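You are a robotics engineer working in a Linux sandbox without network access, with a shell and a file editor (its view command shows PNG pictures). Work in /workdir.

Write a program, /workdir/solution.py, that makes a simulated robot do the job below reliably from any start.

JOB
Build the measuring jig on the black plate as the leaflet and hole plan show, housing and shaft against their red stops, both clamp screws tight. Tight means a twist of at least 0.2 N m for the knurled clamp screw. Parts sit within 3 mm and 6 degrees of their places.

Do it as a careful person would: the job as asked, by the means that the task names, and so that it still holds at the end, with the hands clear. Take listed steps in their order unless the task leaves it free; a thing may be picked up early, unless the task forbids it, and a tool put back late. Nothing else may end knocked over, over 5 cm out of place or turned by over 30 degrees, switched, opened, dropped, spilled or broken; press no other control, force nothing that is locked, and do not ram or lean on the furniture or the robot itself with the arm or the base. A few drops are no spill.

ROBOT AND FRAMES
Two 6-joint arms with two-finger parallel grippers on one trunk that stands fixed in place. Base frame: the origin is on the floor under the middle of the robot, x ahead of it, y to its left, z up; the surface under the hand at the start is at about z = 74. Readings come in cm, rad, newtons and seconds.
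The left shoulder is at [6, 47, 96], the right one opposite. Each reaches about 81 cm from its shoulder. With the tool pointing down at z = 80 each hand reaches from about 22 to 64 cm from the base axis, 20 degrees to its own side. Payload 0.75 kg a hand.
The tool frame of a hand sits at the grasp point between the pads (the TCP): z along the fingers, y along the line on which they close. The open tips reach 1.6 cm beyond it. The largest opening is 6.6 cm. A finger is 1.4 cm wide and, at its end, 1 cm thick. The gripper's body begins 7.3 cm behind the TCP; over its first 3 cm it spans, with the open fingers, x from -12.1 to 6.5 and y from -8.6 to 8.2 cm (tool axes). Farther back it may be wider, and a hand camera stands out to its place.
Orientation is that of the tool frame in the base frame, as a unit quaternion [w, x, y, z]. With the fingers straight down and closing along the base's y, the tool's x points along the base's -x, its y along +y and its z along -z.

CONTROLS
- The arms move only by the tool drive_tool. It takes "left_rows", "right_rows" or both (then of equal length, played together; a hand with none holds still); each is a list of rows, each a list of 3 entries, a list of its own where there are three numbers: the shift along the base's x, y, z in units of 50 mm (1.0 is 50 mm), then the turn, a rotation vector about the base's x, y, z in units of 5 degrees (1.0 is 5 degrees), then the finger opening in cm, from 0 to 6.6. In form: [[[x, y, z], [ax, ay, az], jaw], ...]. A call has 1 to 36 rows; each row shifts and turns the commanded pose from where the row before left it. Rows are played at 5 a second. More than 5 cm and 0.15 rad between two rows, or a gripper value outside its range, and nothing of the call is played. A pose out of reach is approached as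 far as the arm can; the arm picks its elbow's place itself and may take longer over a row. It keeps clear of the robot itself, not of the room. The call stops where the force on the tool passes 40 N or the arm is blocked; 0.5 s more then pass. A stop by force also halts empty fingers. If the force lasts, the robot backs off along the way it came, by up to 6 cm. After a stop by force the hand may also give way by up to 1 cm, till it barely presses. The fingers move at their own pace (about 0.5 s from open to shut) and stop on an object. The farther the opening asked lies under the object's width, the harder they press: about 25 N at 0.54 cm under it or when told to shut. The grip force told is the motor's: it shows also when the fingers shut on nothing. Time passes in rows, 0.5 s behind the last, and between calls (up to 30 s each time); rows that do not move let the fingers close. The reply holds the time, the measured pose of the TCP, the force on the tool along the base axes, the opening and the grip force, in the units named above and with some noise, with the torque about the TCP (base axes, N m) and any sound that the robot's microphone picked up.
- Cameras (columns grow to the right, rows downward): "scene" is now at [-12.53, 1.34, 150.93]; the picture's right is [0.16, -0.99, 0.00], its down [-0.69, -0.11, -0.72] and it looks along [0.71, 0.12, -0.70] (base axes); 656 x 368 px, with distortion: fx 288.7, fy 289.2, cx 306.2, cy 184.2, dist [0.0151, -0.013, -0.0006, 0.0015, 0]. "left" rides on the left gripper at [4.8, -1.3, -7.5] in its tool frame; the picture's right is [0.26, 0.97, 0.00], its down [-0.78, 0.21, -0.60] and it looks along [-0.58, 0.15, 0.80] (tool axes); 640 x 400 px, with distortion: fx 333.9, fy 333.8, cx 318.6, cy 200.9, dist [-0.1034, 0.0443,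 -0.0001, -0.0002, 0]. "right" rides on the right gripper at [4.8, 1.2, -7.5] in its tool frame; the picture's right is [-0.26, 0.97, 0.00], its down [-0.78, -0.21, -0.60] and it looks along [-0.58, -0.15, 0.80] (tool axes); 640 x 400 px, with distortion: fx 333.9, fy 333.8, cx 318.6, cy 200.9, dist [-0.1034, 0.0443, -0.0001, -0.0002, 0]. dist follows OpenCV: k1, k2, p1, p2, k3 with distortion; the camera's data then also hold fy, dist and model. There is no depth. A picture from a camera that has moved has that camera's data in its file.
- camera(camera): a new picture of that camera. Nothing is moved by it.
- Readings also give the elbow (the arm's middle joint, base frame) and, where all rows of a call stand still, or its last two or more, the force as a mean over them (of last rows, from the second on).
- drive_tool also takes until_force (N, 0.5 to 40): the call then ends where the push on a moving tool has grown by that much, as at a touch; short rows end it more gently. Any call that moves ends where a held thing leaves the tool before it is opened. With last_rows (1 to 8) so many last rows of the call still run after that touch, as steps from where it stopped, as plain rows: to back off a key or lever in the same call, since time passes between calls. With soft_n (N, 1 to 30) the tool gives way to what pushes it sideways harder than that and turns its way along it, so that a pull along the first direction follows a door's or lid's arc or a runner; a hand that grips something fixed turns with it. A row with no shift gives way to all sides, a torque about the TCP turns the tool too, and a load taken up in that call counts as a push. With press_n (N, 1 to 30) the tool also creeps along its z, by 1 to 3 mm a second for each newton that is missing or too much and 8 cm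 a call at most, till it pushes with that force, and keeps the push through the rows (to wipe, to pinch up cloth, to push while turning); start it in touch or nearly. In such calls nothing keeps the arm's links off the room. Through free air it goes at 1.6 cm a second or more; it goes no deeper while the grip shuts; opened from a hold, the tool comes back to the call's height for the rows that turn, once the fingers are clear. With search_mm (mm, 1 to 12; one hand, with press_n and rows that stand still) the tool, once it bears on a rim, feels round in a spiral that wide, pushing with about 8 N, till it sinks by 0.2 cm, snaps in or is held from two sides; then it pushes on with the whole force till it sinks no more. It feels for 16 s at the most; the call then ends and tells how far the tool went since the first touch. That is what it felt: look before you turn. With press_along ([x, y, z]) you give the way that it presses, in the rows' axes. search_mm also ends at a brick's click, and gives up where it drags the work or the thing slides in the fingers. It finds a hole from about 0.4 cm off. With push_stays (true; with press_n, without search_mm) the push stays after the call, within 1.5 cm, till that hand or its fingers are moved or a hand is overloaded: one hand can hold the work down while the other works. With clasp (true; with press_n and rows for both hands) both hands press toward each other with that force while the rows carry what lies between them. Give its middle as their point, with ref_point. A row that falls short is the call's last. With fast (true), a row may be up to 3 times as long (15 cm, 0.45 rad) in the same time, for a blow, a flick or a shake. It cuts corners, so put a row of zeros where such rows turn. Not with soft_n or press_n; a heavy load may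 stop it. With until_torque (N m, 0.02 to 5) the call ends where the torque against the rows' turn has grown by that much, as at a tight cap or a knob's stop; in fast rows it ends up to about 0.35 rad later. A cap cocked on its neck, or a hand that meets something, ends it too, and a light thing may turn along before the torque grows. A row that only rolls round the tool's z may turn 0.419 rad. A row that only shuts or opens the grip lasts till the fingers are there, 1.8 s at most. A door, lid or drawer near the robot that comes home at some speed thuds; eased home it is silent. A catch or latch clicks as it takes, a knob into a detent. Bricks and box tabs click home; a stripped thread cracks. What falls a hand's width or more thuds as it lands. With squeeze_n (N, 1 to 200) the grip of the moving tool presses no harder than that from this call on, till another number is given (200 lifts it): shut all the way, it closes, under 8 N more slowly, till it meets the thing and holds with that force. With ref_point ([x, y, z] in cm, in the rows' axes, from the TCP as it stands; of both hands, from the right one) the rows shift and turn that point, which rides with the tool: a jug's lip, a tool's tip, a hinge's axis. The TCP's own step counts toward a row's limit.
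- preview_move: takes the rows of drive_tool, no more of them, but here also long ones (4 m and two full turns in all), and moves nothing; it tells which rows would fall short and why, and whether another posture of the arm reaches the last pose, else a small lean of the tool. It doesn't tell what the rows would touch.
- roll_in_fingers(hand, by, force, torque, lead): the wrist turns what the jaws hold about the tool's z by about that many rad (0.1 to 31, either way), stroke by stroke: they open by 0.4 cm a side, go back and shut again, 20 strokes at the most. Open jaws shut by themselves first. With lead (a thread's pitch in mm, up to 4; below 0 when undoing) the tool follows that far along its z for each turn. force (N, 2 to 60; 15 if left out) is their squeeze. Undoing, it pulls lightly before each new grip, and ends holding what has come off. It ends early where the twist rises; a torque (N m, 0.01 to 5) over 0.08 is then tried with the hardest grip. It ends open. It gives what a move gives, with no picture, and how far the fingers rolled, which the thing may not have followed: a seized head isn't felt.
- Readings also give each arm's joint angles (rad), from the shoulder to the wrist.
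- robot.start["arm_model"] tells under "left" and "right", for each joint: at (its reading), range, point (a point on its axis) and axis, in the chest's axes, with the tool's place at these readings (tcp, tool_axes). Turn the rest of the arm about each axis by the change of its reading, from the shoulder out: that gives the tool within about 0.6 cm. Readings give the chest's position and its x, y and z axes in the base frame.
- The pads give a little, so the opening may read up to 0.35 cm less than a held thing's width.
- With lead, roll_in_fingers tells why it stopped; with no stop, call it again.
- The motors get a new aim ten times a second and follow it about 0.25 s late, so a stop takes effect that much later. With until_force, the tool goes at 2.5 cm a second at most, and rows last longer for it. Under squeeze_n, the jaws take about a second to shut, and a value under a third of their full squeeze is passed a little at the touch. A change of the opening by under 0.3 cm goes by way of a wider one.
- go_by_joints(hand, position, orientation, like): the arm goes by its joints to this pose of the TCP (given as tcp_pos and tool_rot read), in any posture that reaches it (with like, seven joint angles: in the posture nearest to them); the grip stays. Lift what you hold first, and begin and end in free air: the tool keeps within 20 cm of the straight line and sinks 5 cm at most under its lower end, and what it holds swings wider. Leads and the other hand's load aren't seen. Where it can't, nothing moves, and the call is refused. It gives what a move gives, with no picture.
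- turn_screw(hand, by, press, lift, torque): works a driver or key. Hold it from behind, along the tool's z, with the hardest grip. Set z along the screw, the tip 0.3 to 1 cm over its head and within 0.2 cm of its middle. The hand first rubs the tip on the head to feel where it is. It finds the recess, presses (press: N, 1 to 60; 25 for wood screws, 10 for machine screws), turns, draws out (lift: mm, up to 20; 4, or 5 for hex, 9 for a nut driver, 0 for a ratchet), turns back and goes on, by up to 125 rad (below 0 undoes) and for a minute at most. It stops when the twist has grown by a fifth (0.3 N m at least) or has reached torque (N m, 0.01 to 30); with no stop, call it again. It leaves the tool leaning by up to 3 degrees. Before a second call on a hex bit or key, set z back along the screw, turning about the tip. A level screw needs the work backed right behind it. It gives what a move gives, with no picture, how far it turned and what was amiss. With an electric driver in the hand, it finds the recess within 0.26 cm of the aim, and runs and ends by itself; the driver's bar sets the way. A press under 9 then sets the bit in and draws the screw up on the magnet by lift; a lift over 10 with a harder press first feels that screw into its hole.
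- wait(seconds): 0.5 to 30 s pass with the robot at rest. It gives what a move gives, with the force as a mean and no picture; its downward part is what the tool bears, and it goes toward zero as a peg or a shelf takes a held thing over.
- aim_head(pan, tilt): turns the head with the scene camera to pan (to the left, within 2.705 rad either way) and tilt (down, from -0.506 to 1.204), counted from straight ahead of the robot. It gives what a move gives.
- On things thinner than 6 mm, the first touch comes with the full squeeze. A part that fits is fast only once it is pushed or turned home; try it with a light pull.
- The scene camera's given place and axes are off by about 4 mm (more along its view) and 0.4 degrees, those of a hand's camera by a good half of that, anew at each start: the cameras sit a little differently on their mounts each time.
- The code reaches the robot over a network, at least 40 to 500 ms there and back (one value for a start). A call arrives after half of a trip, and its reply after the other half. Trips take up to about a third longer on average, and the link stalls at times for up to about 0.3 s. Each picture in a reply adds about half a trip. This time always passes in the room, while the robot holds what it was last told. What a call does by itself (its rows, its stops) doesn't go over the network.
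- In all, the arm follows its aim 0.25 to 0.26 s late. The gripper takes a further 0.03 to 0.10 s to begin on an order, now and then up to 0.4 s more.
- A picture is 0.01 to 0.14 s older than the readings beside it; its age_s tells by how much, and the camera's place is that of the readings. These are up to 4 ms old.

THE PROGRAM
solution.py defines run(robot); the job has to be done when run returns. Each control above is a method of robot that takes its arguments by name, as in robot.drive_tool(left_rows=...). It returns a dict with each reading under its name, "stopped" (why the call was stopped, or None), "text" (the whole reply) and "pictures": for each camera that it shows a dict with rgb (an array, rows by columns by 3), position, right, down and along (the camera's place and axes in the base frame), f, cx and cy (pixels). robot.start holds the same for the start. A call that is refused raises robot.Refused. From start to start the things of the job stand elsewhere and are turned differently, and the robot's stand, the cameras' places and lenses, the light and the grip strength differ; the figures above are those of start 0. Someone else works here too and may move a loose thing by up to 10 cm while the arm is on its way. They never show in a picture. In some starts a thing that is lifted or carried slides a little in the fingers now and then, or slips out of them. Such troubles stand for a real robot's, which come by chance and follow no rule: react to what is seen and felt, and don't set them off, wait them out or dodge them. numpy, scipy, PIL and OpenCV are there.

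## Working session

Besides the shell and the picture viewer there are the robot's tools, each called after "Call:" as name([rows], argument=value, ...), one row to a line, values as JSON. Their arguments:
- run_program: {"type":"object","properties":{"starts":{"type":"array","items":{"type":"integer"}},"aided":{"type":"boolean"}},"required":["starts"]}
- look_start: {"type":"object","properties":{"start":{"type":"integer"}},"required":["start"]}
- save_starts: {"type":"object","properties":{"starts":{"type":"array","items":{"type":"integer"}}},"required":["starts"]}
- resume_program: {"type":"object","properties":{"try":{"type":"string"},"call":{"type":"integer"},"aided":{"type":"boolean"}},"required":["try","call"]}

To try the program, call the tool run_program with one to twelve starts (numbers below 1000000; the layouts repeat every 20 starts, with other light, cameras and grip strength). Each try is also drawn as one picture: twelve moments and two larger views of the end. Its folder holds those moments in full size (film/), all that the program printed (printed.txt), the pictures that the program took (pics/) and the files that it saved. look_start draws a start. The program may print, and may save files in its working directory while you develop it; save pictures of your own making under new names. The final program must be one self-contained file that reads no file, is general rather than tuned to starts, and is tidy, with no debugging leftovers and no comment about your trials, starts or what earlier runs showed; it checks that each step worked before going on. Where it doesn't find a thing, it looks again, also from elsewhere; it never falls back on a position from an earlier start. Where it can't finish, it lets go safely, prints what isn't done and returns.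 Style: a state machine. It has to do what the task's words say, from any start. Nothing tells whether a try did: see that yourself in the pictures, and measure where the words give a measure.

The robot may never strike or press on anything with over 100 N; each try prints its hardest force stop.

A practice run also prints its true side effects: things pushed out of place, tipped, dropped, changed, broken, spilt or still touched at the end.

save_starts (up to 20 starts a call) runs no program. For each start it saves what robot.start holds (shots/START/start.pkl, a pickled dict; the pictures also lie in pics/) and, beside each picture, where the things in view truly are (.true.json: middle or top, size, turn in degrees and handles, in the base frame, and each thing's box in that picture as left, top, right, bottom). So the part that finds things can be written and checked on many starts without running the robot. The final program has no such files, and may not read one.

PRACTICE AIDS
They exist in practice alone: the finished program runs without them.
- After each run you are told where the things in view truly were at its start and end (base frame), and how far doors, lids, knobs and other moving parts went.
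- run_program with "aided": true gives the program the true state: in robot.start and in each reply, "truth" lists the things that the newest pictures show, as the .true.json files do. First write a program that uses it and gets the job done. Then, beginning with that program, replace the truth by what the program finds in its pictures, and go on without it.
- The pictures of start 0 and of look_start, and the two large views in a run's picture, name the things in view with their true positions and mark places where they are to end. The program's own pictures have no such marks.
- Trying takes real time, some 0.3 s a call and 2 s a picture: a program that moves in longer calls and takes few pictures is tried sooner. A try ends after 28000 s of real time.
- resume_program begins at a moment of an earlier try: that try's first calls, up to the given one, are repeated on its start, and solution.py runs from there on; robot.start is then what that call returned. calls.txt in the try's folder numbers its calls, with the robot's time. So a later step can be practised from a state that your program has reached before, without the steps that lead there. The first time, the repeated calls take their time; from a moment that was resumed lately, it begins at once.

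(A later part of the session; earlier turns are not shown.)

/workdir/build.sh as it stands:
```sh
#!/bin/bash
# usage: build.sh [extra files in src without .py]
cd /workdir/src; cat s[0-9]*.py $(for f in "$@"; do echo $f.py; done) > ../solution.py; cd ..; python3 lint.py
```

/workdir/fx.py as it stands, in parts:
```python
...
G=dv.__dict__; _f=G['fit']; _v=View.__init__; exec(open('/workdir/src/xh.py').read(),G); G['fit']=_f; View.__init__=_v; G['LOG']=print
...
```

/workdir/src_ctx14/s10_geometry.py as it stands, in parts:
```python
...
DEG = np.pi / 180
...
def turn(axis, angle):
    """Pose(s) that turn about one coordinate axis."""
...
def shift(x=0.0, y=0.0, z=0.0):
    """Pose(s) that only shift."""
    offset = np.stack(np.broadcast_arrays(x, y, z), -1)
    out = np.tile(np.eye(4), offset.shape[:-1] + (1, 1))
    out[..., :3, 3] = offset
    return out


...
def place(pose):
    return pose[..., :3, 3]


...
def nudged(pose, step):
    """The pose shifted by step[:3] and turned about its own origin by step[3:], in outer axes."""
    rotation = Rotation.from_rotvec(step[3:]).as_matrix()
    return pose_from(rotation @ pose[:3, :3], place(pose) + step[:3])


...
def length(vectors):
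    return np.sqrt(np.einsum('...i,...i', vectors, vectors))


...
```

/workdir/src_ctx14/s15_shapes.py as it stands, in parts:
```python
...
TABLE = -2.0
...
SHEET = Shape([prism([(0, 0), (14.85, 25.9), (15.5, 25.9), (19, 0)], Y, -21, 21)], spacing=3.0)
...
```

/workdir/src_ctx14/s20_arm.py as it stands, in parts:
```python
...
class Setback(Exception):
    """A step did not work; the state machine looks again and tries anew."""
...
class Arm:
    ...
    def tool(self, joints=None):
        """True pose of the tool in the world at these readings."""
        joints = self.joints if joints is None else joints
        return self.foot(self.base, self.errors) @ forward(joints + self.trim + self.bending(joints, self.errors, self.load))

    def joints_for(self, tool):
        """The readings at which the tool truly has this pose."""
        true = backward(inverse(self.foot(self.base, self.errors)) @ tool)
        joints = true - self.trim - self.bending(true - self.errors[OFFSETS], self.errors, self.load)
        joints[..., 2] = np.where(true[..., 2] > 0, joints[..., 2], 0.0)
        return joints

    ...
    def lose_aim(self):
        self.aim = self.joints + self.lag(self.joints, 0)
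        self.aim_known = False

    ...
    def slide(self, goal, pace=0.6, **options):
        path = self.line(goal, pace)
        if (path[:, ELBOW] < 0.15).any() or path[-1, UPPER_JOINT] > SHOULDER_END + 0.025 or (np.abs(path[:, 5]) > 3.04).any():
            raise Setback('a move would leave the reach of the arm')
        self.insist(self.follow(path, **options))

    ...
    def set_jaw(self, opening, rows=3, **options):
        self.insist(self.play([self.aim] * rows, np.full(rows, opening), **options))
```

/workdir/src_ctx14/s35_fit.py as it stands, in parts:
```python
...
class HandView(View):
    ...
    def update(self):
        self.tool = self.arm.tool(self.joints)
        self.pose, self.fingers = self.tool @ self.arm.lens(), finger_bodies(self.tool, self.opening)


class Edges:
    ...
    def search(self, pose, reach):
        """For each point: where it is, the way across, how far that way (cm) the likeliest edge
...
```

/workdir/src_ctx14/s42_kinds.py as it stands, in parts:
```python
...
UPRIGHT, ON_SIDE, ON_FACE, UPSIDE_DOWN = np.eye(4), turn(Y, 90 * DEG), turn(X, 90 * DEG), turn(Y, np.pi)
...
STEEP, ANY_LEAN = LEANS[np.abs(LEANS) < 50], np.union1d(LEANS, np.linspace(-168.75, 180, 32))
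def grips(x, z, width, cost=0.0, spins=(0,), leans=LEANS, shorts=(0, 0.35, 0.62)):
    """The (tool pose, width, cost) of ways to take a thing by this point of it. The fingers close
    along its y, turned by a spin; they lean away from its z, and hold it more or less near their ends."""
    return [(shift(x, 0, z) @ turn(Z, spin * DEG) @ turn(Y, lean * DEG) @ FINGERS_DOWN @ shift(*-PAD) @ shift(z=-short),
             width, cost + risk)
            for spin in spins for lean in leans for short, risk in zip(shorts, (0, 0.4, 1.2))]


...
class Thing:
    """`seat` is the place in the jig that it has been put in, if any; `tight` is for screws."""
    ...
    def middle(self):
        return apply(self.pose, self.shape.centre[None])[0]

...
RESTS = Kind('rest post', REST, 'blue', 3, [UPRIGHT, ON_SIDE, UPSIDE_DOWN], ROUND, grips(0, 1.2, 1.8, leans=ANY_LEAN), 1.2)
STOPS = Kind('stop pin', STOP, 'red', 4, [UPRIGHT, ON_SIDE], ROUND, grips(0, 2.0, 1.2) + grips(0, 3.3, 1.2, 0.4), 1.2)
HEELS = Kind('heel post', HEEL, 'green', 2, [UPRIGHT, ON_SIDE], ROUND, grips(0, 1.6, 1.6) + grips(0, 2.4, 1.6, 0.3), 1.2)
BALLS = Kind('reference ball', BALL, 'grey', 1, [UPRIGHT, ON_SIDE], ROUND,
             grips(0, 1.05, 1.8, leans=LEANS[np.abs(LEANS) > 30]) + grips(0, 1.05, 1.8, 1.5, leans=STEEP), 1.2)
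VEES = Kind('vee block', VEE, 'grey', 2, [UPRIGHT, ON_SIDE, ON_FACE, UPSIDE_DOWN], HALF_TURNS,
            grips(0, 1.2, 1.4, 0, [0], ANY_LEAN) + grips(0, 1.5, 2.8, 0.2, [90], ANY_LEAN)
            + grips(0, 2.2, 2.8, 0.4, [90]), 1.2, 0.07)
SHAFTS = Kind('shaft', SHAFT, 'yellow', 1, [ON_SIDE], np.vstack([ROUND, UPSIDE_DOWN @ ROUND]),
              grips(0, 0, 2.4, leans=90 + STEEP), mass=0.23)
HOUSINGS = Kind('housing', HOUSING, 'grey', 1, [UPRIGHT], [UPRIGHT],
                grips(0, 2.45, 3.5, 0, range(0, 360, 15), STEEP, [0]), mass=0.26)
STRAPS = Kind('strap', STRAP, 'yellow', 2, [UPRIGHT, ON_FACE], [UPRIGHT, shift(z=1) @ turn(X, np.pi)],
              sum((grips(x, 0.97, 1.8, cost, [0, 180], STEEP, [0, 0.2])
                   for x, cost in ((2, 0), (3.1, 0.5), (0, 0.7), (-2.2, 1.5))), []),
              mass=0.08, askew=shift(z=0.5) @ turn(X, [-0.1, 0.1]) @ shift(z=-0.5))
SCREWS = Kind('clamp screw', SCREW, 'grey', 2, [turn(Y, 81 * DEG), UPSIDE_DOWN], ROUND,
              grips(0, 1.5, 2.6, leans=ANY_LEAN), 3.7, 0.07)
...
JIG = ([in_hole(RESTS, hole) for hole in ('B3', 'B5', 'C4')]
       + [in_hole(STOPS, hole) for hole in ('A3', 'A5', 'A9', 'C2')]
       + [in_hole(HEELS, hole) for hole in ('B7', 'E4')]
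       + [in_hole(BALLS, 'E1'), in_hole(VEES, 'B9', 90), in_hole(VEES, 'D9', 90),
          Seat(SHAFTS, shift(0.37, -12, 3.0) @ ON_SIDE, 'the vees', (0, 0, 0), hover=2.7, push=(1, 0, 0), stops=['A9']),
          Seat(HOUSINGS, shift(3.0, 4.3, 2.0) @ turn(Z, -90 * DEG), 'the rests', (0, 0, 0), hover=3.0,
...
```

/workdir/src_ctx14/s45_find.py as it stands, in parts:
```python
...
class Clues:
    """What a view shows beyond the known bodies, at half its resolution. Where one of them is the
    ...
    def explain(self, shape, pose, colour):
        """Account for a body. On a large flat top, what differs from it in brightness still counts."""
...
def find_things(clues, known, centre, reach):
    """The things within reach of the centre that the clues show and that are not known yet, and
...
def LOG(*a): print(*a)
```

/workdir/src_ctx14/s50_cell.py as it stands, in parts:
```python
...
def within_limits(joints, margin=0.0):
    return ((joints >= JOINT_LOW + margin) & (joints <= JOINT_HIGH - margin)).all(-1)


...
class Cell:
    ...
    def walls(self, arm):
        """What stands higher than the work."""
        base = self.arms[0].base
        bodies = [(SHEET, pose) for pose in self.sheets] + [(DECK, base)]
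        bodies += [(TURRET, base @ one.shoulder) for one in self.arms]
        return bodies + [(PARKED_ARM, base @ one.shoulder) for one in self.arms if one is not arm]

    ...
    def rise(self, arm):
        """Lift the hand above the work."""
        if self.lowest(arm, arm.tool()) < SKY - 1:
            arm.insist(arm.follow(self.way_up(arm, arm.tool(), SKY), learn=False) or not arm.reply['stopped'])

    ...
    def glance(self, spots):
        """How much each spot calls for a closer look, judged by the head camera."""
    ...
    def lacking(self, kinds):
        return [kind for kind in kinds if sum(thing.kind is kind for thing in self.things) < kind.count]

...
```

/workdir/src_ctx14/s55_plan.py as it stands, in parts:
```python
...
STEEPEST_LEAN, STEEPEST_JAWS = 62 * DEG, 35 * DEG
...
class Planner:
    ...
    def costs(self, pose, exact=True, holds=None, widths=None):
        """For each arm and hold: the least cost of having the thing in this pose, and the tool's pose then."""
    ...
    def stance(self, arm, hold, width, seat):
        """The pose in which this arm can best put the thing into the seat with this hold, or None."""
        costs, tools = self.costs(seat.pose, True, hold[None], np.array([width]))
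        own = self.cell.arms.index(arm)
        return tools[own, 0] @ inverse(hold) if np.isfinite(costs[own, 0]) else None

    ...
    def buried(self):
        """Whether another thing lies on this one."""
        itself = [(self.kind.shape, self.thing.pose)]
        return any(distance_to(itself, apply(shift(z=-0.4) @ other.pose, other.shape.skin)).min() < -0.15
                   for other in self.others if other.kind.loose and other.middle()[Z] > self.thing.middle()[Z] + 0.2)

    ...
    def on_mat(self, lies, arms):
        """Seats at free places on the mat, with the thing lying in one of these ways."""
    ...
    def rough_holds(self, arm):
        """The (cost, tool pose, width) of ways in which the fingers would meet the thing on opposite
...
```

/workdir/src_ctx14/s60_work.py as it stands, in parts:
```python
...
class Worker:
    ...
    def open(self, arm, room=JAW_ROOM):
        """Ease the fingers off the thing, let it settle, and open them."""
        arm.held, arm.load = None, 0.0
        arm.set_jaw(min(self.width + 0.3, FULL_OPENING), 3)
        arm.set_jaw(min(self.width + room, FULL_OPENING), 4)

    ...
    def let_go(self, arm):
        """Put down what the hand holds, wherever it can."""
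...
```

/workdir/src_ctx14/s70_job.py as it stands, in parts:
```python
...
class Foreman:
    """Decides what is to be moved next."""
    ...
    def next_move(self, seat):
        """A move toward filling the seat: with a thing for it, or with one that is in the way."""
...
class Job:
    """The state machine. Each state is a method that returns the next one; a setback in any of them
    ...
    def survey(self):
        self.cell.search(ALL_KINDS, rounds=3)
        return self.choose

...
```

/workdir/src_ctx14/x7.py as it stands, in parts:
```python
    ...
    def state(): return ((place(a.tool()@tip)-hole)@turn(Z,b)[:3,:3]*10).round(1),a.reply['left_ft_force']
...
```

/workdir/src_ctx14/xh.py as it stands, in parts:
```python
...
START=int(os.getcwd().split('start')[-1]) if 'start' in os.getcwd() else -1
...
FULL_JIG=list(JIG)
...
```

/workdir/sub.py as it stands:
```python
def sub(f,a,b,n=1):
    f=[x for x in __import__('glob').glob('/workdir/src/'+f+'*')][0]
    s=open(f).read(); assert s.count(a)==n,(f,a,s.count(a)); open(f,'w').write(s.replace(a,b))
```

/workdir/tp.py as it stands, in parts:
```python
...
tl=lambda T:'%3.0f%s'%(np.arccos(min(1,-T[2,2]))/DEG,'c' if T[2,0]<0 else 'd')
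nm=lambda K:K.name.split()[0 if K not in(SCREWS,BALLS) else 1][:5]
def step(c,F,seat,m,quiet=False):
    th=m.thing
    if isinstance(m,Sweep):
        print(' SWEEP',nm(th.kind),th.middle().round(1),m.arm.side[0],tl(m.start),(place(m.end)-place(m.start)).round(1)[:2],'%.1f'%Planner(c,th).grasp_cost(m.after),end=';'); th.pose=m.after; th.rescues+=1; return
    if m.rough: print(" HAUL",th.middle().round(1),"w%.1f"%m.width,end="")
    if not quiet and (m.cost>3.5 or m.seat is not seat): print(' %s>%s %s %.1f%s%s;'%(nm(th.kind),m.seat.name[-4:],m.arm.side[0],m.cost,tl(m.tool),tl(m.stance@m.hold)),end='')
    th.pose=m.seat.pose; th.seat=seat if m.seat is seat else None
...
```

View /workdir/v.png

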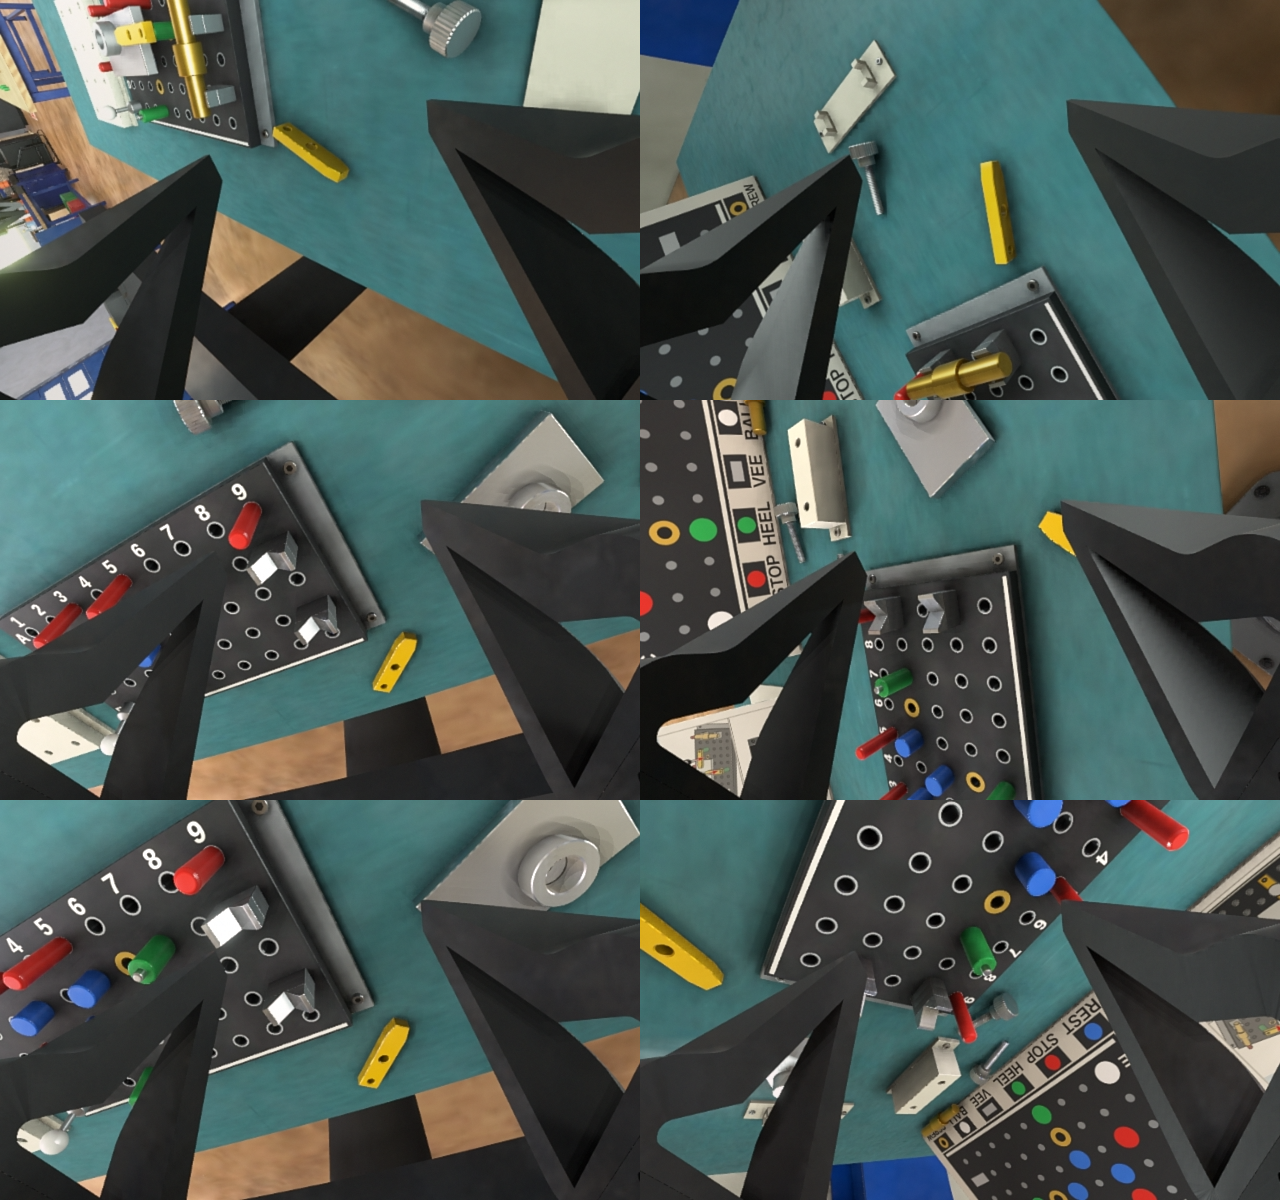

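```bash
cd /workdir; cat > e1.py <<'E'
from sub import sub
# A: a loss is noticed at once
sub('s20','''        self.aim_known = False

    def find_aim''','''        self.aim_known = False
        if self.held and 'left the tool' in (self.reply['stopped'] or ''):
            raise Setback('the %s has slipped out of the fingers' % self.held.kind.name)

    def find_aim''')
sub('s20','''        self.aim, self.aim_known, self.elbow_rests = joints, True, False
''','''        self.aim, self.aim_known, self.elbow_rests = joints, True, False
        if self.reply['stopped']:
            self.take_stop()
''')
sub('s20','''                self.lose_aim()
                return False''','''                self.take_stop()
                return False''')
sub('s20','''    def lose_aim(self):
''','''    def take_stop(self):
        """After a stop the command is no longer known."""
''')
# B: the foot of the sheets, and the search policy
sub('s45','''            open_ = np.nonzero(self.depth)[0]
''','''            if shape is SHEET:
                self.explain(shape, pose, 'grey')
                pose = pose @ ABOVE_BORDER
            open_ = np.nonzero(self.depth)[0]
''')
sub('s45','''WIDE_REACHES = (0.6, 0.45, 0.3, 0.2, 0.12, 0.07, 0.05)
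''','''WIDE_REACHES = (0.6, 0.45, 0.3, 0.2, 0.12, 0.07, 0.05)
ABOVE_BORDER = shift(2.0, 0, 3.5)
''')
sub('s45','''background (`backed`), a grey thing cannot be told from it."""''','''background (`backed`), a grey thing cannot be told from it. Nothing is told from the fingers, the
    robot, or the print of a sheet above its lower border."""''')
sub('s50','''self.glance(spots), 3 if self.things else 10
            doubtful = np.any([length(spots[:, :2] - doubt) < 3 for doubt in doubts[:3]] + [np.zeros(len(spots), bool)], 0)
''','''self.glance(spots), 3 + attempt if self.things else 10
            doubts = doubts[:3] if attempt % 2 else []
            doubtful = np.any([length(spots[:, :2] - doubt) < 3 for doubt in doubts] + [np.zeros(len(spots), bool)], 0)
''')
sub('s50','''everywhere, and again from other sides where something shows that isn't recognised."""''','''everywhere, and every other time from new sides at what shows but isn't recognised."""''')
# D: a strap on its edge
sub('s42','''for x, cost in ((2, 0), (3.1, 0.5), (0, 0.7), (-2.2, 1.5))), []),''','''for x, cost in ((2, 0), (3.1, 0.5), (0, 0.7), (-2.2, 1.5))), [])
              + [(shift(z=0.5) @ ON_FACE @ hold, *rest)
                 for x in (-1.2, 1.4) for hold, *rest in grips(x, 0.8, 1.0, 0, [0, 180], STEEP, [0])],''')
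sub('s55','''        """A move with a rough hold that sets the thing down on a free part of the mat, or None."""
        holds = [] if self.buried() else [(*one, arm) for arm in self.cell.arms for one in self.rough_holds(arm)]
        LOG('  rough holds', len(holds))
        lies = [lie for lie in self.kind.lies if lie[Z, Z] > -0.5] if self.kind.spigot else self.kind.lies[:1]
        seats = self.on_mat(lies, self.cell.arms)
''','''        """A move with a rough hold that sets the thing down on a free part of the mat, or None. A strap
        on its edge is held squarely instead, and set down so far askew that it falls flat."""
        kind, arms = self.kind, [] if self.buried() else self.cell.arms
        if kind is STRAPS and abs(self.thing.pose[Z, Z]) < 0.3:
            lies = turn(X, np.array([-1, 1]) * (np.pi / 2 - 0.98 * STEEPEST_JAWS))
            holds = [(*one, arm) for arm, costs, tools in zip(arms, *self.costs(self.thing.pose))
                     for one in zip(costs, tools, kind.widths) if np.isfinite(one[0])]
        else:
            lies = [lie for lie in kind.lies if lie[Z, Z] > -0.5] if kind.spigot else kind.lies[:1]
            holds = [(*one, arm) for arm in arms for one in self.rough_holds(arm)]
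        LOG('  rough holds', len(holds))
        seats = self.on_mat(lies, self.cell.arms)
''')
sub('s55','''if np.ptp(skin[:, Z]) > 1.5 * np.ptp(along):''','''if np.ptp(skin[:, Z]) > max(1.5 * np.ptp(along), 2):''')
E
python3 e1.py; grep -n "lose_aim" src/*.py *.py | grep -v "^final_v1\|^solution\|^e1\|^old"; ./build.sh xh xs; export OPENBLAS_NUM_THREADS=1; cat > t.py <<'E'
from tp import *
G['LOG']=lambda *a,**k:None
def go(c,F,seat):
    t=time.process_time()
    for _ in range(12):
        m=F.next_move(seat)
        if m is None: print(' NOWAY',end=''); break
        print(' [%s %s %.1f]'%(type(m).__name__,m.arm.side,m.cost),end='')
        if not isinstance(m,Sweep): print(tl(m.tool),'jaw %.0f > %.0f'%(np.arcsin(m.tool[2,1])/DEG,np.arcsin((m.stance@m.hold)[2,1])/DEG),place(m.stance).round(1),end='')
        step(c,F,seat,m)
        if m.thing.kind is STRAPS and .4<abs(m.thing.pose[2,2])<.7:
            P=m.thing.pose; m.thing.pose=shift(P[0,3],P[1,3],TABLE)@turn(Z,np.arctan2(P[1,0],P[0,0])); print(' flat',end='')
        if m.thing.seat is seat: break
    print(' cpu %.0f'%(time.process_time()-t))
j=state('024_start68',676); c=j.cell; c.things.append(Thing(SHAFTS,shift(69.6-46,-35.8-5,-.8)@turn(Z,(-178+90)*DEG)@ON_SIDE)); go(c,j.foreman,JIG[12])
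for n in (1127,1161,1221,1283):
    j=state('024_start62',n); 
    if j.cell.lost: j.cell.things.append(j.cell.lost)
    for t in j.cell.things: t.rescues=0
    go(j.cell,j.foreman,JIG[15])
E
python3 -u t.py
```

```text
src/x7.py:17:        O=hover(off); t=a.reply['clock']; a.play([a.aim]*3,press_n=5,search_mm=5,press_along=[0,0,-1]); print('search',*state(),a.reply['clock']-t,[(k,v) for k,v in a.reply.items() if k not in robot.start and 'joints allow' not in k],a.reply['stopped']); a.lose_aim()
src/x78.py:17:        O=hover(off); t=a.reply['clock']; a.play([a.aim]*3,press_n=5,search_mm=5,press_along=[0,0,-1]); print('search',*state(),a.reply['clock']-t,[(k,v) for k,v in a.reply.items() if k not in robot.start and 'joints allow' not in k],a.reply['stopped']); a.lose_aim()
src/xt.py:5:    for a in c.arms: a.take(st); a.lose_aim(); a.jaw=a.opening
src/xt.py:46:            r=w.roll_in_fingers(hand=arm.side,by=by,force=15,torque=T,lead=.6); arm.take(r); arm.lose_aim(); arm.jaw=arm.opening
UNDEFINED EXP in run
 [Move right 7.4] 31c jaw -21 > -6 [  9.  -51.   -0.8] HAUL [ 23.6 -40.8  -0.8] w2.4 shaft> mat r 7.4 31c 22c; [Move right 0.5]  0c jaw 0 > 0 [  0.4 -12.    3. ] cpu 1
 [Move right 0.0]  2c jaw 2 > -34 [-12.6 -26.8  -1.3] HAUL [ -4.6 -23.1  -1.2] w1.0 strap> mat r 0.0  2c 34c; flat [Move right 3.4] 23d jaw 0 > 0 [-3.   3.   3.2] cpu 1
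 [Move right 0.0]  1c jaw 1 > -34 [-13.6 -24.8  -1.3] HAUL [ -6.1 -22.3  -1.2] w1.0 strap> mat r 0.0  1c 34d; flat [Move right 3.4] 23d jaw 0 > 0 [-3.   3.   3.2] cpu 1
 [Move right 0.0]  1c jaw -1 > -34 [-13.6 -24.8  -1.3] HAUL [ -8.8 -20.9  -1.2] w1.0 strap> mat r 0.0  1c 34c; flat [Move right 3.4] 23d jaw 0 > 0 [-3.   3.   3.2] cpu 1
 [Move right 0.0]  2c jaw 2 > -34 [-13.6 -24.8  -1.3] HAUL [ -7.6 -21.4  -1. ] w1.0 strap> mat r 0.0  2c 34d; flat [Move right 3.4] 23d jaw 0 > 0 [-3.   3.   3.2] cpu 1
```

```bash
cd /workdir; export OPENBLAS_NUM_THREADS=1; cat > tdet.py <<'E'
from tp import *
import re
G['LOG']=lambda *a,**k:None
for run in sys.argv[1:]:
    log=open('runs/%s/log.txt'%run).read(); last=int(re.search(r'\[choose\] call \d+ pic (\d+)',log).group(1))
    c=survey(run,last); old=c.things; t=time.process_time()
    found,doubts=find_things([Clues(v,c.seen_mat,c.walls(v.arm)) for v in c.views],[],np.zeros(2),np.array([45.,75.]))
    miss=[(nm(o.kind),o.middle().round(1)) for o in old if not any(f.kind is o.kind and length(f.middle()-o.middle())<.5 for f in found)]
    extra=[(nm(o.kind),o.middle().round(1)) for o in found if not any(f.kind is o.kind and length(f.middle()-o.middle())<.5 for f in old)]
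    print(run,last,len(old),len(found),'miss',miss,'extra',extra,'doubts',np.array(doubts).round().tolist(),'%.0f'%(time.process_time()-t))
E
(timeout 550 python3 -u tdet.py 024_start{55,56,57,58,59,61} 019_start{22,26} > a.txt 2>&1) & timeout 550 python3 -u tdet.py 024_start{62,68,69,70,74,100} 018_start{23,27} > b.txt 2>&1; wait; cat a.txt b.txt
```

```text
024_start55 26 21 21 miss [] extra [] doubts [] 8
024_start56 22 21 21 miss [] extra [] doubts [] 7
024_start57 22 21 21 miss [] extra [] doubts [] 8
024_start58 30 21 21 miss [] extra [] doubts [] 9
024_start59 22 21 21 miss [] extra [] doubts [] 7
024_start61 22 21 21 miss [] extra [] doubts [] 7
019_start22 22 21 21 miss [] extra [] doubts [] 8
019_start26 22 21 21 miss [] extra [] doubts [] 8
024_start62 22 21 21 miss [] extra [] doubts [] 8
024_start68 22 21 21 miss [] extra [] doubts [] 7
024_start69 22 21 21 miss [] extra [] doubts [] 8
024_start70 26 21 20 miss [('screw', array([ 14.8, -28.3,  -1.2]))] extra [] doubts [[16.0, -31.0], [16.0, -42.0], [22.0, -48.0], [11.0, -48.0]] 9
024_start74 22 21 21 miss [] extra [] doubts [] 7
024_start100 22 21 21 miss [] extra [] doubts [] 8
018_start23 22 21 21 miss [] extra [] doubts [] 8
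018_start27 30 20 21 miss [] extra [('screw', array([ 13.8, -25.5,   1.1]))] doubts [] 8
```

```bash
cd /workdir; cat > src/xd.py <<'E'


# ---- fault injection: let things fall, and see whether they are got back ----
LIMIT=2800
ORDER=[SHAFTS,STRAPS,SCREWS,SHAFTS,VEES,HOUSINGS,STOPS,SHAFTS,STRAPS,HEELS,BALLS,SHAFTS,RESTS,HOUSINGS]
D=dict(k=(START*5)%len(ORDER),kind=None,drops=0,others=[],t=0); _R=np.random.default_rng(START)
_loose,_choose,_put=Foreman.loose,Job.choose,Job.put
Foreman.loose=lambda s:[t for t in _loose(s) if t not in D['others']]
def _next(job):
    while 1:
        D['k']+=1; kind=ORDER[D['k']%len(ORDER)]; C=[t for t in job.cell.things if t.kind is kind]
        if C: break
    C.pop(_R.integers(len(C))); D.update(kind=kind,drops=0,others=C); job.in_a_row=0; job.steps=0; job.cell.lost=None
    JIG[:]=[[s for s in FULL_JIG if s.kind is kind][0]]; LOG('SETBACK-TEST next',kind.name)
def choose(job):
    if D['kind'] is not None and (job.in_a_row>=6 or job.steps>14 or (job.in_a_row>=2 and job.cell.lost is None and job.cell.lacking([D['kind']]))):
        LOG('SETBACK-TEST FAILED',D['kind'].name,job.in_a_row,job.steps); print('FAILED',D['kind'].name); D['kind']=None
    if D['kind'] is None: _next(job)
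    return _choose(job)
def put(job):
    m=job.move; arm=m.arm
    if m.seat is not JIG[0]: return _put(job)
    LOG('SETBACK-TEST have',D['kind'].name,'after',D['drops'],'drops, steps',job.steps,'setbacks',job.in_a_row)
    if D['drops']>=2:
        D['kind']=None; job.worker.let_go(arm); return job.choose
    D['drops']+=1; job.cell.rise(arm); tool=arm.tool()
    goal=nudged(tool,np.r_[0,0,-_R.uniform(0,4),_R.normal(size=2)*.13,0])
    if within_limits(arm.joints_for(goal),.05): arm.slide(goal,1.)
    arm.set_jaw(min(job.worker.width+.5,6.6),3); arm.set_jaw(0.,4); job.in_a_row=job.steps=0; m.thing.mishaps=m.thing.rescues=0
    raise Setback('let fall at %s'%place(arm.tool()))
Job.choose,Job.put=choose,put
E
./build.sh xh xs xd; cat smoke.py
```

```text
# offline smoke test of the execution with ideal joints and "perfect" perception
import os,sys; os.makedirs('/tmp/sm',exist_ok=True)
from tp import *
import dv
os.chdir('/tmp/sm'); os.system('rm -rf /tmp/sm/*')
G=dv.__dict__; exec(open('/workdir/src/xh.py').read(),G); G['_fit']=lambda shape,pose,views,*a,**k:(pose,.9,10.)
G['PROBE']=True
os.chdir('/workdir'); c=load(int(sys.argv[1])); os.chdir('/tmp/sm')
w=G['Wire'](c.robot); job=Job(w); job.cell=c; c.robot=w; job.foreman.cell=job.worker.cell=c
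for a in c.arms: a.robot=w
for a in c.arms: w.r.cmd[a.side]=a.shoulder@forward(a.aim)
fk=w.r; dt=fk.drive_tool
def drive(**kw):
    out=dt(**kw)
    for a in c.arms:
        shut=out[a.side+'_opening']==0
        if shut: out[a.side+'_opening']=job.worker.width-.14
        out[a.side+'_grip_force']=0; out[a.side+'_moment']=[0,0,.5 if shut and any(t.kind is SCREWS and t.seat and not t.tight and t.pose[2,3]<4.3 for t in c.things) else 0]
    return out
fk.drive_tool=drive
pr=Arm.press
Arm.press=lambda s,p,t,w=0,e=0:(s.edge(p,t),0.)[1]
if len(sys.argv)>2: JIG[:]=[JIG[k] for k in eval(sys.argv[2])]
job.run(job.choose); print(fk.calls,fk.rows)
import resource; print('peak MB',resource.getrusage(0).ru_maxrss//1024)Traceback (most recent call last):
  File "/workdir/lint.py", line 2, in <module>
    src=open('/workdir/solution.py').read(); code=compile(src,'solution.py','exec'); ns={}; exec(code,ns)
                                                                                            ~~~~^^^^^^^^^
  File "solution.py", line 2900, in <module>
    D=dict(k=(START*5)%len(ORDER),kind=None,drops=0,others=[],t=0); _R=np.random.default_rng(START)
                                                                       ~~~~~~~~~~~~~~~~~~~~~^^^^^^^
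  File "numpy/random/_generator.pyx", line 5082, in numpy.random._generator.default_rng
  File "numpy/random/_pcg64.pyx", line 123, in numpy.random._pcg64.PCG64.__init__
  File "numpy/random/bit_generator.pyx", line 535, in numpy.random.bit_generator.BitGenerator.__init__
  File "numpy/random/bit_generator.pyx", line 315, in numpy.random.bit_generator.SeedSequence.__init__
  File "numpy/random/bit_generator.pyx", line 389, in numpy.random.bit_generator.SeedSequence.get_assembled_entropy
  File "numpy/random/bit_generator.pyx", line 140, in numpy.random.bit_generator._coerce_to_uint32_array
  File "numpy/random/bit_generator.pyx", line 70, in numpy.random.bit_generator._int_to_uint32_array
ValueError: expected non-negative integer
```

```bash
cd /workdir; export OPENBLAS_NUM_THREADS=1; sed -i 's/default_rng(START)/default_rng(START+1)/' src/xd.py; ./build.sh xh xs xd; (SRC=src_ctx14 timeout 550 python3 -u tdet.py 024_start{70,70,70,70,70,58,58,55,55} 018_start{27,27,27} > a.txt 2>&1) & timeout 550 python3 -u tdet.py 024_start{70,70,70,70,70,58,58,55,55} 018_start{27,27,27} > b.txt 2>&1; wait; echo old; cut -c1-150 a.txt; echo new; cut -c1-150 b.txt; grep "^search" runs/024_start70/log.txt | head -3
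```

```text
UNDEFINED EXP in run
old
024_start70 26 21 21 miss [] extra [] doubts [] 8
024_start70 26 21 21 miss [] extra [] doubts [] 8
024_start70 26 21 21 miss [] extra [] doubts [] 8
024_start70 26 21 20 miss [('screw', array([ 14.8, -28.3,  -1.2]))] extra [] doubts [[16.0, -31.0], [15.0, -42.0], [22.0, -48.0]] 8
024_start70 26 21 21 miss [] extra [] doubts [] 8
024_start58 30 21 21 miss [] extra [] doubts [] 9
024_start58 30 21 21 miss [] extra [] doubts [] 9
024_start55 26 21 21 miss [] extra [] doubts [] 8
024_start55 26 21 21 miss [] extra [] doubts [] 8
018_start27 30 20 20 miss [] extra [] doubts [[14.0, -26.0], [4.0, 32.0]] 8
018_start27 30 20 21 miss [] extra [('screw', array([ 13.8, -25.5,   1.1]))] doubts [] 8
018_start27 30 20 21 miss [] extra [('screw', array([ 13.8, -25.5,   1.1]))] doubts [] 8
new
024_start70 26 21 21 miss [] extra [] doubts [] 9
024_start70 26 21 21 miss [] extra [] doubts [] 8
024_start70 26 21 21 miss [] extra [] doubts [] 8
024_start70 26 21 21 miss [] extra [] doubts [] 8
024_start70 26 21 21 miss [] extra [] doubts [] 8
024_start58 30 21 21 miss [] extra [] doubts [] 9
024_start58 30 21 21 miss [] extra [] doubts [] 9
024_start55 26 21 21 miss [] extra [] doubts [] 8
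024_start55 26 21 21 miss [] extra [] doubts [] 8
018_start27 30 20 21 miss [] extra [('screw', array([ 13.8, -25.5,   1.1]))] doubts [] 8
018_start27 30 20 21 miss [] extra [('screw', array([ 13.8, -25.5,   1.1]))] doubts [] 8
018_start27 30 20 20 miss [] extra [] doubts [[4.0, 32.0], [33.0, -1.0]] 8
search 0 20 ['reference ball'] [[-6.0, -59.0], [14.0, -42.0], [1.0, -54.0], [19.0, -52.0]]
search 1 23 [] []
```

Call:
run_program(starts=[101,102,103,104,106,107,108,110,111,116,119,120], aided=true)

```text
start 101: the program ran to its end; ended at 3292 s after 1698 calls; force stops 0; side effects: fx ball0 on the floor; picture: runs/025_start101/film.png
truly, at the start (base frame, cm): blue rest post middle [60.6, 19.9, 75.6], turned 148.0 degrees; blue rest post middle [59.6, 26.8, 75.6], turned -171.0 degrees; blue rest post middle [31.5, 16.8, 75.6], turned -78.0 degrees; red stop pin middle [37.6, 35.0, 77.7], turned -90.0 degrees; red stop pin middle [43.2, 29.6, 77.7], turned -82.0 degrees; red stop pin middle [48.8, 40.4, 77.7], turned -74.0 degrees; red stop pin middle [54.4, 35.0, 77.7], turned -66.0 degrees; green heel post middle [28.6, 23.7, 76.5], turned -26.0 degrees; green heel post middle [34.8, 49.9, 76.5], turned 123.0 degrees; steel vee block middle [32.1, 13.0, 76.1], turned 17.0 degrees; steel vee block middle [58.4, 2.5, 75.4], turned -145.0 degrees; white reference ball middle [31.8, 39.7, 77.3], turned -37.0 degrees; aluminium bearing housing middle [33.8, -19.3, 75.4], turned -73.0 degrees; brass shaft middle [38.0, -34.5, 75.2], turned 119.0 degrees; yellow clamp strap middle [32.6, 5.9, 74.5], turned 140.0 degrees; yellow clamp strap middle [59.2, 7.9, 74.5], turned -117.0 degrees
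truly, at the end (base frame, cm): blue rest post middle [60.6, 19.9, 75.6], turned 148.0 degrees; blue rest post middle [59.6, 26.8, 75.6], turned -171.0 degrees; blue rest post middle [40.0, -42.0, 75.6], turned 165.0 degrees; red stop pin middle [32.9, 51.0, 76.8], turned 138.0 degrees; red stop pin middle [43.2, 29.6, 77.7], turned -82.0 degrees; red stop pin middle [48.8, 40.4, 77.7], turned -74.0 degrees; red stop pin middle [54.4, 35.0, 77.7], turned -66.0 degrees; green heel post middle [28.6, 23.7, 76.5], turned -26.0 degrees; green heel post middle [31.0, -22.9, 76.5], turned 126.0 degrees; steel vee block middle [34.0, -32.0, 76.1], turned 120.0 degrees; steel vee block middle [58.4, 2.5, 75.4], turned -145.0 degrees; aluminium bearing housing middle [48.9, 53.9, 75.4], turned 120.0 degrees; brass shaft middle [39.9, -53.1, 75.2], turned 90.0 degrees; yellow clamp strap middle [31.0, 56.9, 74.5], turned -150.0 degrees; yellow clamp strap middle [40.0, 64.1, 74.5], turned -150.0 degrees; knurled clamp screw middle [35.8, -25.5, 74.9], turned -145.0 degrees
Setback: let fall at [  2.26 -26.07   8.5 ]
Setback: let fall at [  4.48 -22.06   8.09]
Setback: let fall at [ -7.46 -39.26   8.74]
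Setback: let fall at [ -8.64 -39.59  10.67]
Setback: let fall at [-13.83   7.22  11.65]
Setback: let fall at [-13.58   7.22  13.42]
Setback: the left arm was stopped: stopped in row 7 (left hand): the arm was blocked; the commanded pose is now the measured one
Setback: the housing has slipped out of the fingers
Setback: let fall at [-12.67 -19.71   8.62]
Setback: let fall at [-8.4  30.06 13.16]
Setback: let fall at [ 7.72 54.48 10.54]
Setback: let fall at [ -5.34 -57.68   9.45]
Setback: let fall at [ -3.61 -57.15   7.08]
Setback: let fall at [-14.27   1.69   9.94]
Setback: let fall at [-13.77   1.    10.63]
Setback: let fall at [-2.76 -3.04 12.56]
Setback: let fall at [-13.77 -12.67   9.49]
Setback: let fall at [-13.33  34.46  10.84]
Setback: not found: reference ball
FAILED reference ball
Setback: let fall at [ -5.57 -57.85  10.51]
Setback: let fall at [ -3.43 -57.79   7.46]
Setback: let fall at [-14.2   11.52  11.35]
Setback: let fall at [-14.33  11.82   9.46]
Setback: let fall at [-1.49 53.46  9.76]
Setback: let fall at [-1.96 52.    9.67]
Setback: let fall at [ -5.3  -58.19   7.95]
Setback: let fall at [ -8.3  -58.33   7.93]
Setback: let fall at [11.11  4.92  7.73]
Setback: the strap has shifted
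Setback: let fall at [11.94  7.27  9.34]
Setback: let fall at [ -2.06 -19.8    9.06]
Setback: let fall at [ -1.97 -17.69   7.75]
time limit

start 102: the program ran to its end; ended at 3184 s after 1724 calls; force stops 0; side effects: fx rest1 on the floor; picture: runs/025_start102/film.png
truly, at the start (base frame, cm): blue rest post middle [57.8, 41.9, 75.6], turned -165.0 degrees; blue rest post middle [53.9, 34.2, 75.3], turned -13.0 degrees; blue rest post middle [39.5, 4.8, 75.6], turned -10.0 degrees; red stop pin middle [47.6, 25.0, 77.7], turned -90.0 degrees; red stop pin middle [53.2, 19.6, 77.7], turned -82.0 degrees; red stop pin middle [58.8, 30.4, 77.7], turned -74.0 degrees; red stop pin middle [64.4, 25.0, 77.7], turned -66.0 degrees; green heel post middle [63.2, 37.2, 76.5], turned -120.0 degrees; green heel post middle [43.3, 9.7, 76.5], turned -175.0 degrees; steel vee block middle [42.4, 25.7, 76.1], turned -40.0 degrees; steel vee block middle [66.9, 13.3, 74.7], turned 17.0 degrees; white reference ball middle [49.8, 40.5, 77.3], turned -137.0 degrees; aluminium bearing housing middle [45.6, -29.1, 75.4], turned 22.0 degrees; brass shaft middle [51.0, -51.0, 75.2], turned -97.0 degrees; yellow clamp strap middle [72.4, -47.0, 74.5], turned 103.0 degrees; yellow clamp strap middle [41.5, -16.8, 74.5], turned -41.0 degrees
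truly, at the end (base frame, cm): blue rest post middle [57.8, 41.9, 75.6], turned -165.0 degrees; blue rest post middle [41.1, 46.8, 75.6], turned 147.0 degrees; red stop pin middle [47.6, 25.0, 77.7], turned -90.0 degrees; red stop pin middle [53.2, 19.6, 77.7], turned -82.0 degrees; red stop pin middle [58.8, 30.4, 77.7], turned -74.0 degrees; red stop pin middle [64.4, 25.0, 77.7], turned -66.0 degrees; green heel post middle [63.2, 37.2, 76.5], turned -120.0 degrees; green heel post middle [41.1, -56.0, 74.8], turned 90.0 degrees; steel vee block middle [42.4, 25.7, 76.1], turned -40.0 degrees; steel vee block middle [66.9, 13.3, 74.7], turned 17.0 degrees; white reference ball middle [41.2, 53.7, 77.3], turned -149.0 degrees; aluminium bearing housing middle [42.0, -29.0, 75.4], turned 59.0 degrees; brass shaft middle [49.1, -61.9, 75.2], turned 90.0 degrees; yellow clamp strap middle [45.1, -39.1, 74.5], turned 60.0 degrees; yellow clamp strap middle [46.0, -50.2, 74.5], turned 60.0 degrees; knurled clamp screw middle [58.6, -35.6, 74.9], turned -31.0 degrees
Setback: the shaft is not where it was
Setback: let fall at [ -9.23 -47.75   9.9 ]
Setback: let fall at [-12.56 -48.4    8.01]
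FAILED strap
Setback: let fall at [-12.9   14.66  13.17]
Setback: let fall at [-12.75  14.62  10.58]
Setback: the fingers do not get to the heel post
Setback: let fall at [-5.09 46.03 12.2 ]
Setback: let fall at [-5.72 46.25 10.63]
Setback: let fall at [ -7.14 -56.48   9.21]
Setback: let fall at [ -4.74 -56.76   7.85]
Setback: let fall at [-9.24 46.37 10.27]
Setback: let fall at [-9.02 57.05 10.96]
Setback: let fall at [-11.24 -23.84  11.1 ]
Setback: let fall at [-11.36 -23.98  11.03]
Setback: let fall at [ -6.49 -56.46  10.1 ]
Setback: let fall at [ -7.01 -56.39   6.96]
Setback: let fall at [-12.32 -14.12  10.13]
FAILED strap
time limit

start 103: the program ran to its end; ended at 3067 s after 1755 calls; force stops 0; side effects: fx rest0 on the floor; picture: runs/025_start103/film.png
truly, at the start (base frame, cm): blue rest post middle [40.8, 19.2, 74.9], turned -68.0 degrees; blue rest post middle [61.4, 22.9, 75.6], turned 103.0 degrees; blue rest post middle [43.5, 17.7, 75.6], turned 47.0 degrees; red stop pin middle [32.6, 30.0, 77.7], turned -90.0 degrees; red stop pin middle [38.2, 24.6, 77.7], turned -82.0 degrees; red stop pin middle [43.8, 35.4, 77.7], turned -74.0 degrees; red stop pin middle [49.4, 30.0, 77.7], turned -66.0 degrees; green heel post middle [26.7, 10.1, 76.5], turned -14.0 degrees; green heel post middle [56.2, 43.7, 76.5], turned -92.0 degrees; steel vee block middle [53.3, 15.3, 76.1], turned -57.0 degrees; steel vee block middle [56.7, 8.9, 76.1], turned -43.0 degrees; white reference ball middle [24.2, 4.6, 77.3], turned 76.0 degrees; aluminium bearing housing middle [36.5, -25.2, 75.4], turned -87.0 degrees; brass shaft middle [37.2, -42.7, 75.3], turned -164.0 degrees; yellow clamp strap middle [25.0, -17.8, 74.5], turned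 -77.0 degrees; yellow clamp strap middle [60.7, -3.5, 74.5], turned -62.0 degrees
truly, at the end (base frame, cm): 
Setback: let fall at [ 2.36 17.64  8.94]
Setback: no way to bring a rest post to B3
Setback: let fall at [-12.99  21.92   9.66]
Setback: let fall at [ -3.6  -24.7   10.56]
Setback: let fall at [ -2.42 -24.93  12.16]
Setback: let fall at [ -3.78 -42.54   7.8 ]
Setback: let fall at [-14.95 -58.15   9.89]
Setback: let fall at [-15.23 -20.25   8.87]
Setback: let fall at [-16.71 -20.55   8.47]
Setback: let fall at [ 11.39 -15.63  10.34]
FAILED clamp screw
Setback: let fall at [  5.97 -50.86   7.73]
Setback: let fall at [  8.04 -50.72   9.84]
Setback: let fall at [11.85 15.97 10.49]
Setback: let fall at [-5.98 -5.69 11.77]
Setback: the vee block is not where it was
Setback: let fall at [ -4.47 -25.1   10.6 ]
Setback: let fall at [ -4.41 -25.06  10.19]
Setback: let fall at [ 3.18 35.46 11.04]
Setback: the stop pin has slipped out of the fingers
Setback: let fall at [-2.07 47.36  7.7 ]
Setback: let fall at [  5.35 -50.79   9.43]
Setback: let fall at [  5.17 -46.25  10.8 ]
Setback: let fall at [-17.06 -11.73   9.89]
Setback: let fall at [-16.41 -11.36   8.04]
Setback: let fall at [-14.41  10.     9.49]
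Setback: let fall at [ 5.72 47.06  7.9 ]
time limit

start 104: the program ran to its end; ended at 3270 s after 1708 calls; force stops 0; side effects: none; picture: runs/025_start104/film.png
truly, at the start (base frame, cm): blue rest post middle [24.6, 6.2, 75.6], turned -41.0 degrees; blue rest post middle [27.6, 50.9, 75.6], turned -138.0 degrees; blue rest post middle [21.5, 10.0, 75.6], turned 177.0 degrees; red stop pin middle [32.6, 40.0, 77.7], turned -90.0 degrees; red stop pin middle [38.2, 34.6, 77.7], turned -82.0 degrees; red stop pin middle [43.8, 45.4, 77.7], turned -74.0 degrees; red stop pin middle [49.4, 40.0, 77.7], turned -66.0 degrees; green heel post middle [35.9, 30.1, 76.5], turned 107.0 degrees; green heel post middle [64.9, 49.5, 76.5], turned 155.0 degrees; steel vee block middle [41.4, 26.7, 76.1], turned 145.0 degrees; steel vee block middle [53.9, 27.5, 76.1], turned 44.0 degrees; white reference ball middle [56.3, 36.4, 77.3], turned 109.0 degrees; aluminium bearing housing middle [33.1, -16.9, 75.4], turned -94.0 degrees; brass shaft middle [43.7, -33.6, 75.2], turned 38.0 degrees; yellow clamp strap middle [54.5, 1.3, 74.5], turned -50.0 degrees; yellow clamp strap middle [51.4, -30.6, 74.5], turned -87.0 degrees
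truly, at the end (base frame, cm): blue rest post middle [24.6, 6.2, 75.6], turned -41.0 degrees; blue rest post middle [27.3, 64.0, 75.6], turned 29.0 degrees; blue rest post middle [21.5, 10.0, 75.6], turned 177.0 degrees; red stop pin middle [20.6, 28.9, 74.6], turned -115.0 degrees; red stop pin middle [38.2, 34.6, 77.7], turned -82.0 degrees; red stop pin middle [43.8, 45.4, 77.7], turned -74.0 degrees; red stop pin middle [49.4, 40.0, 77.7], turned -66.0 degrees; green heel post middle [35.9, 30.1, 76.5], turned 107.0 degrees; green heel post middle [31.1, 68.9, 76.5], turned -29.0 degrees; steel vee block middle [41.4, 26.7, 76.1], turned 145.0 degrees; steel vee block middle [40.2, 68.8, 76.1], turned -150.0 degrees; white reference ball middle [35.2, 64.9, 77.3], turned -129.0 degrees; aluminium bearing housing middle [46.3, 59.1, 75.4], turned 90.0 degrees; brass shaft middle [51.9, -48.7, 75.2], turned 90.0 degrees; yellow clamp strap middle [54.5, 1.3, 74.5], turned -50.0 degrees; yellow clamp strap middle [27.2, 11.9, 74.5], turned -120.0 degrees
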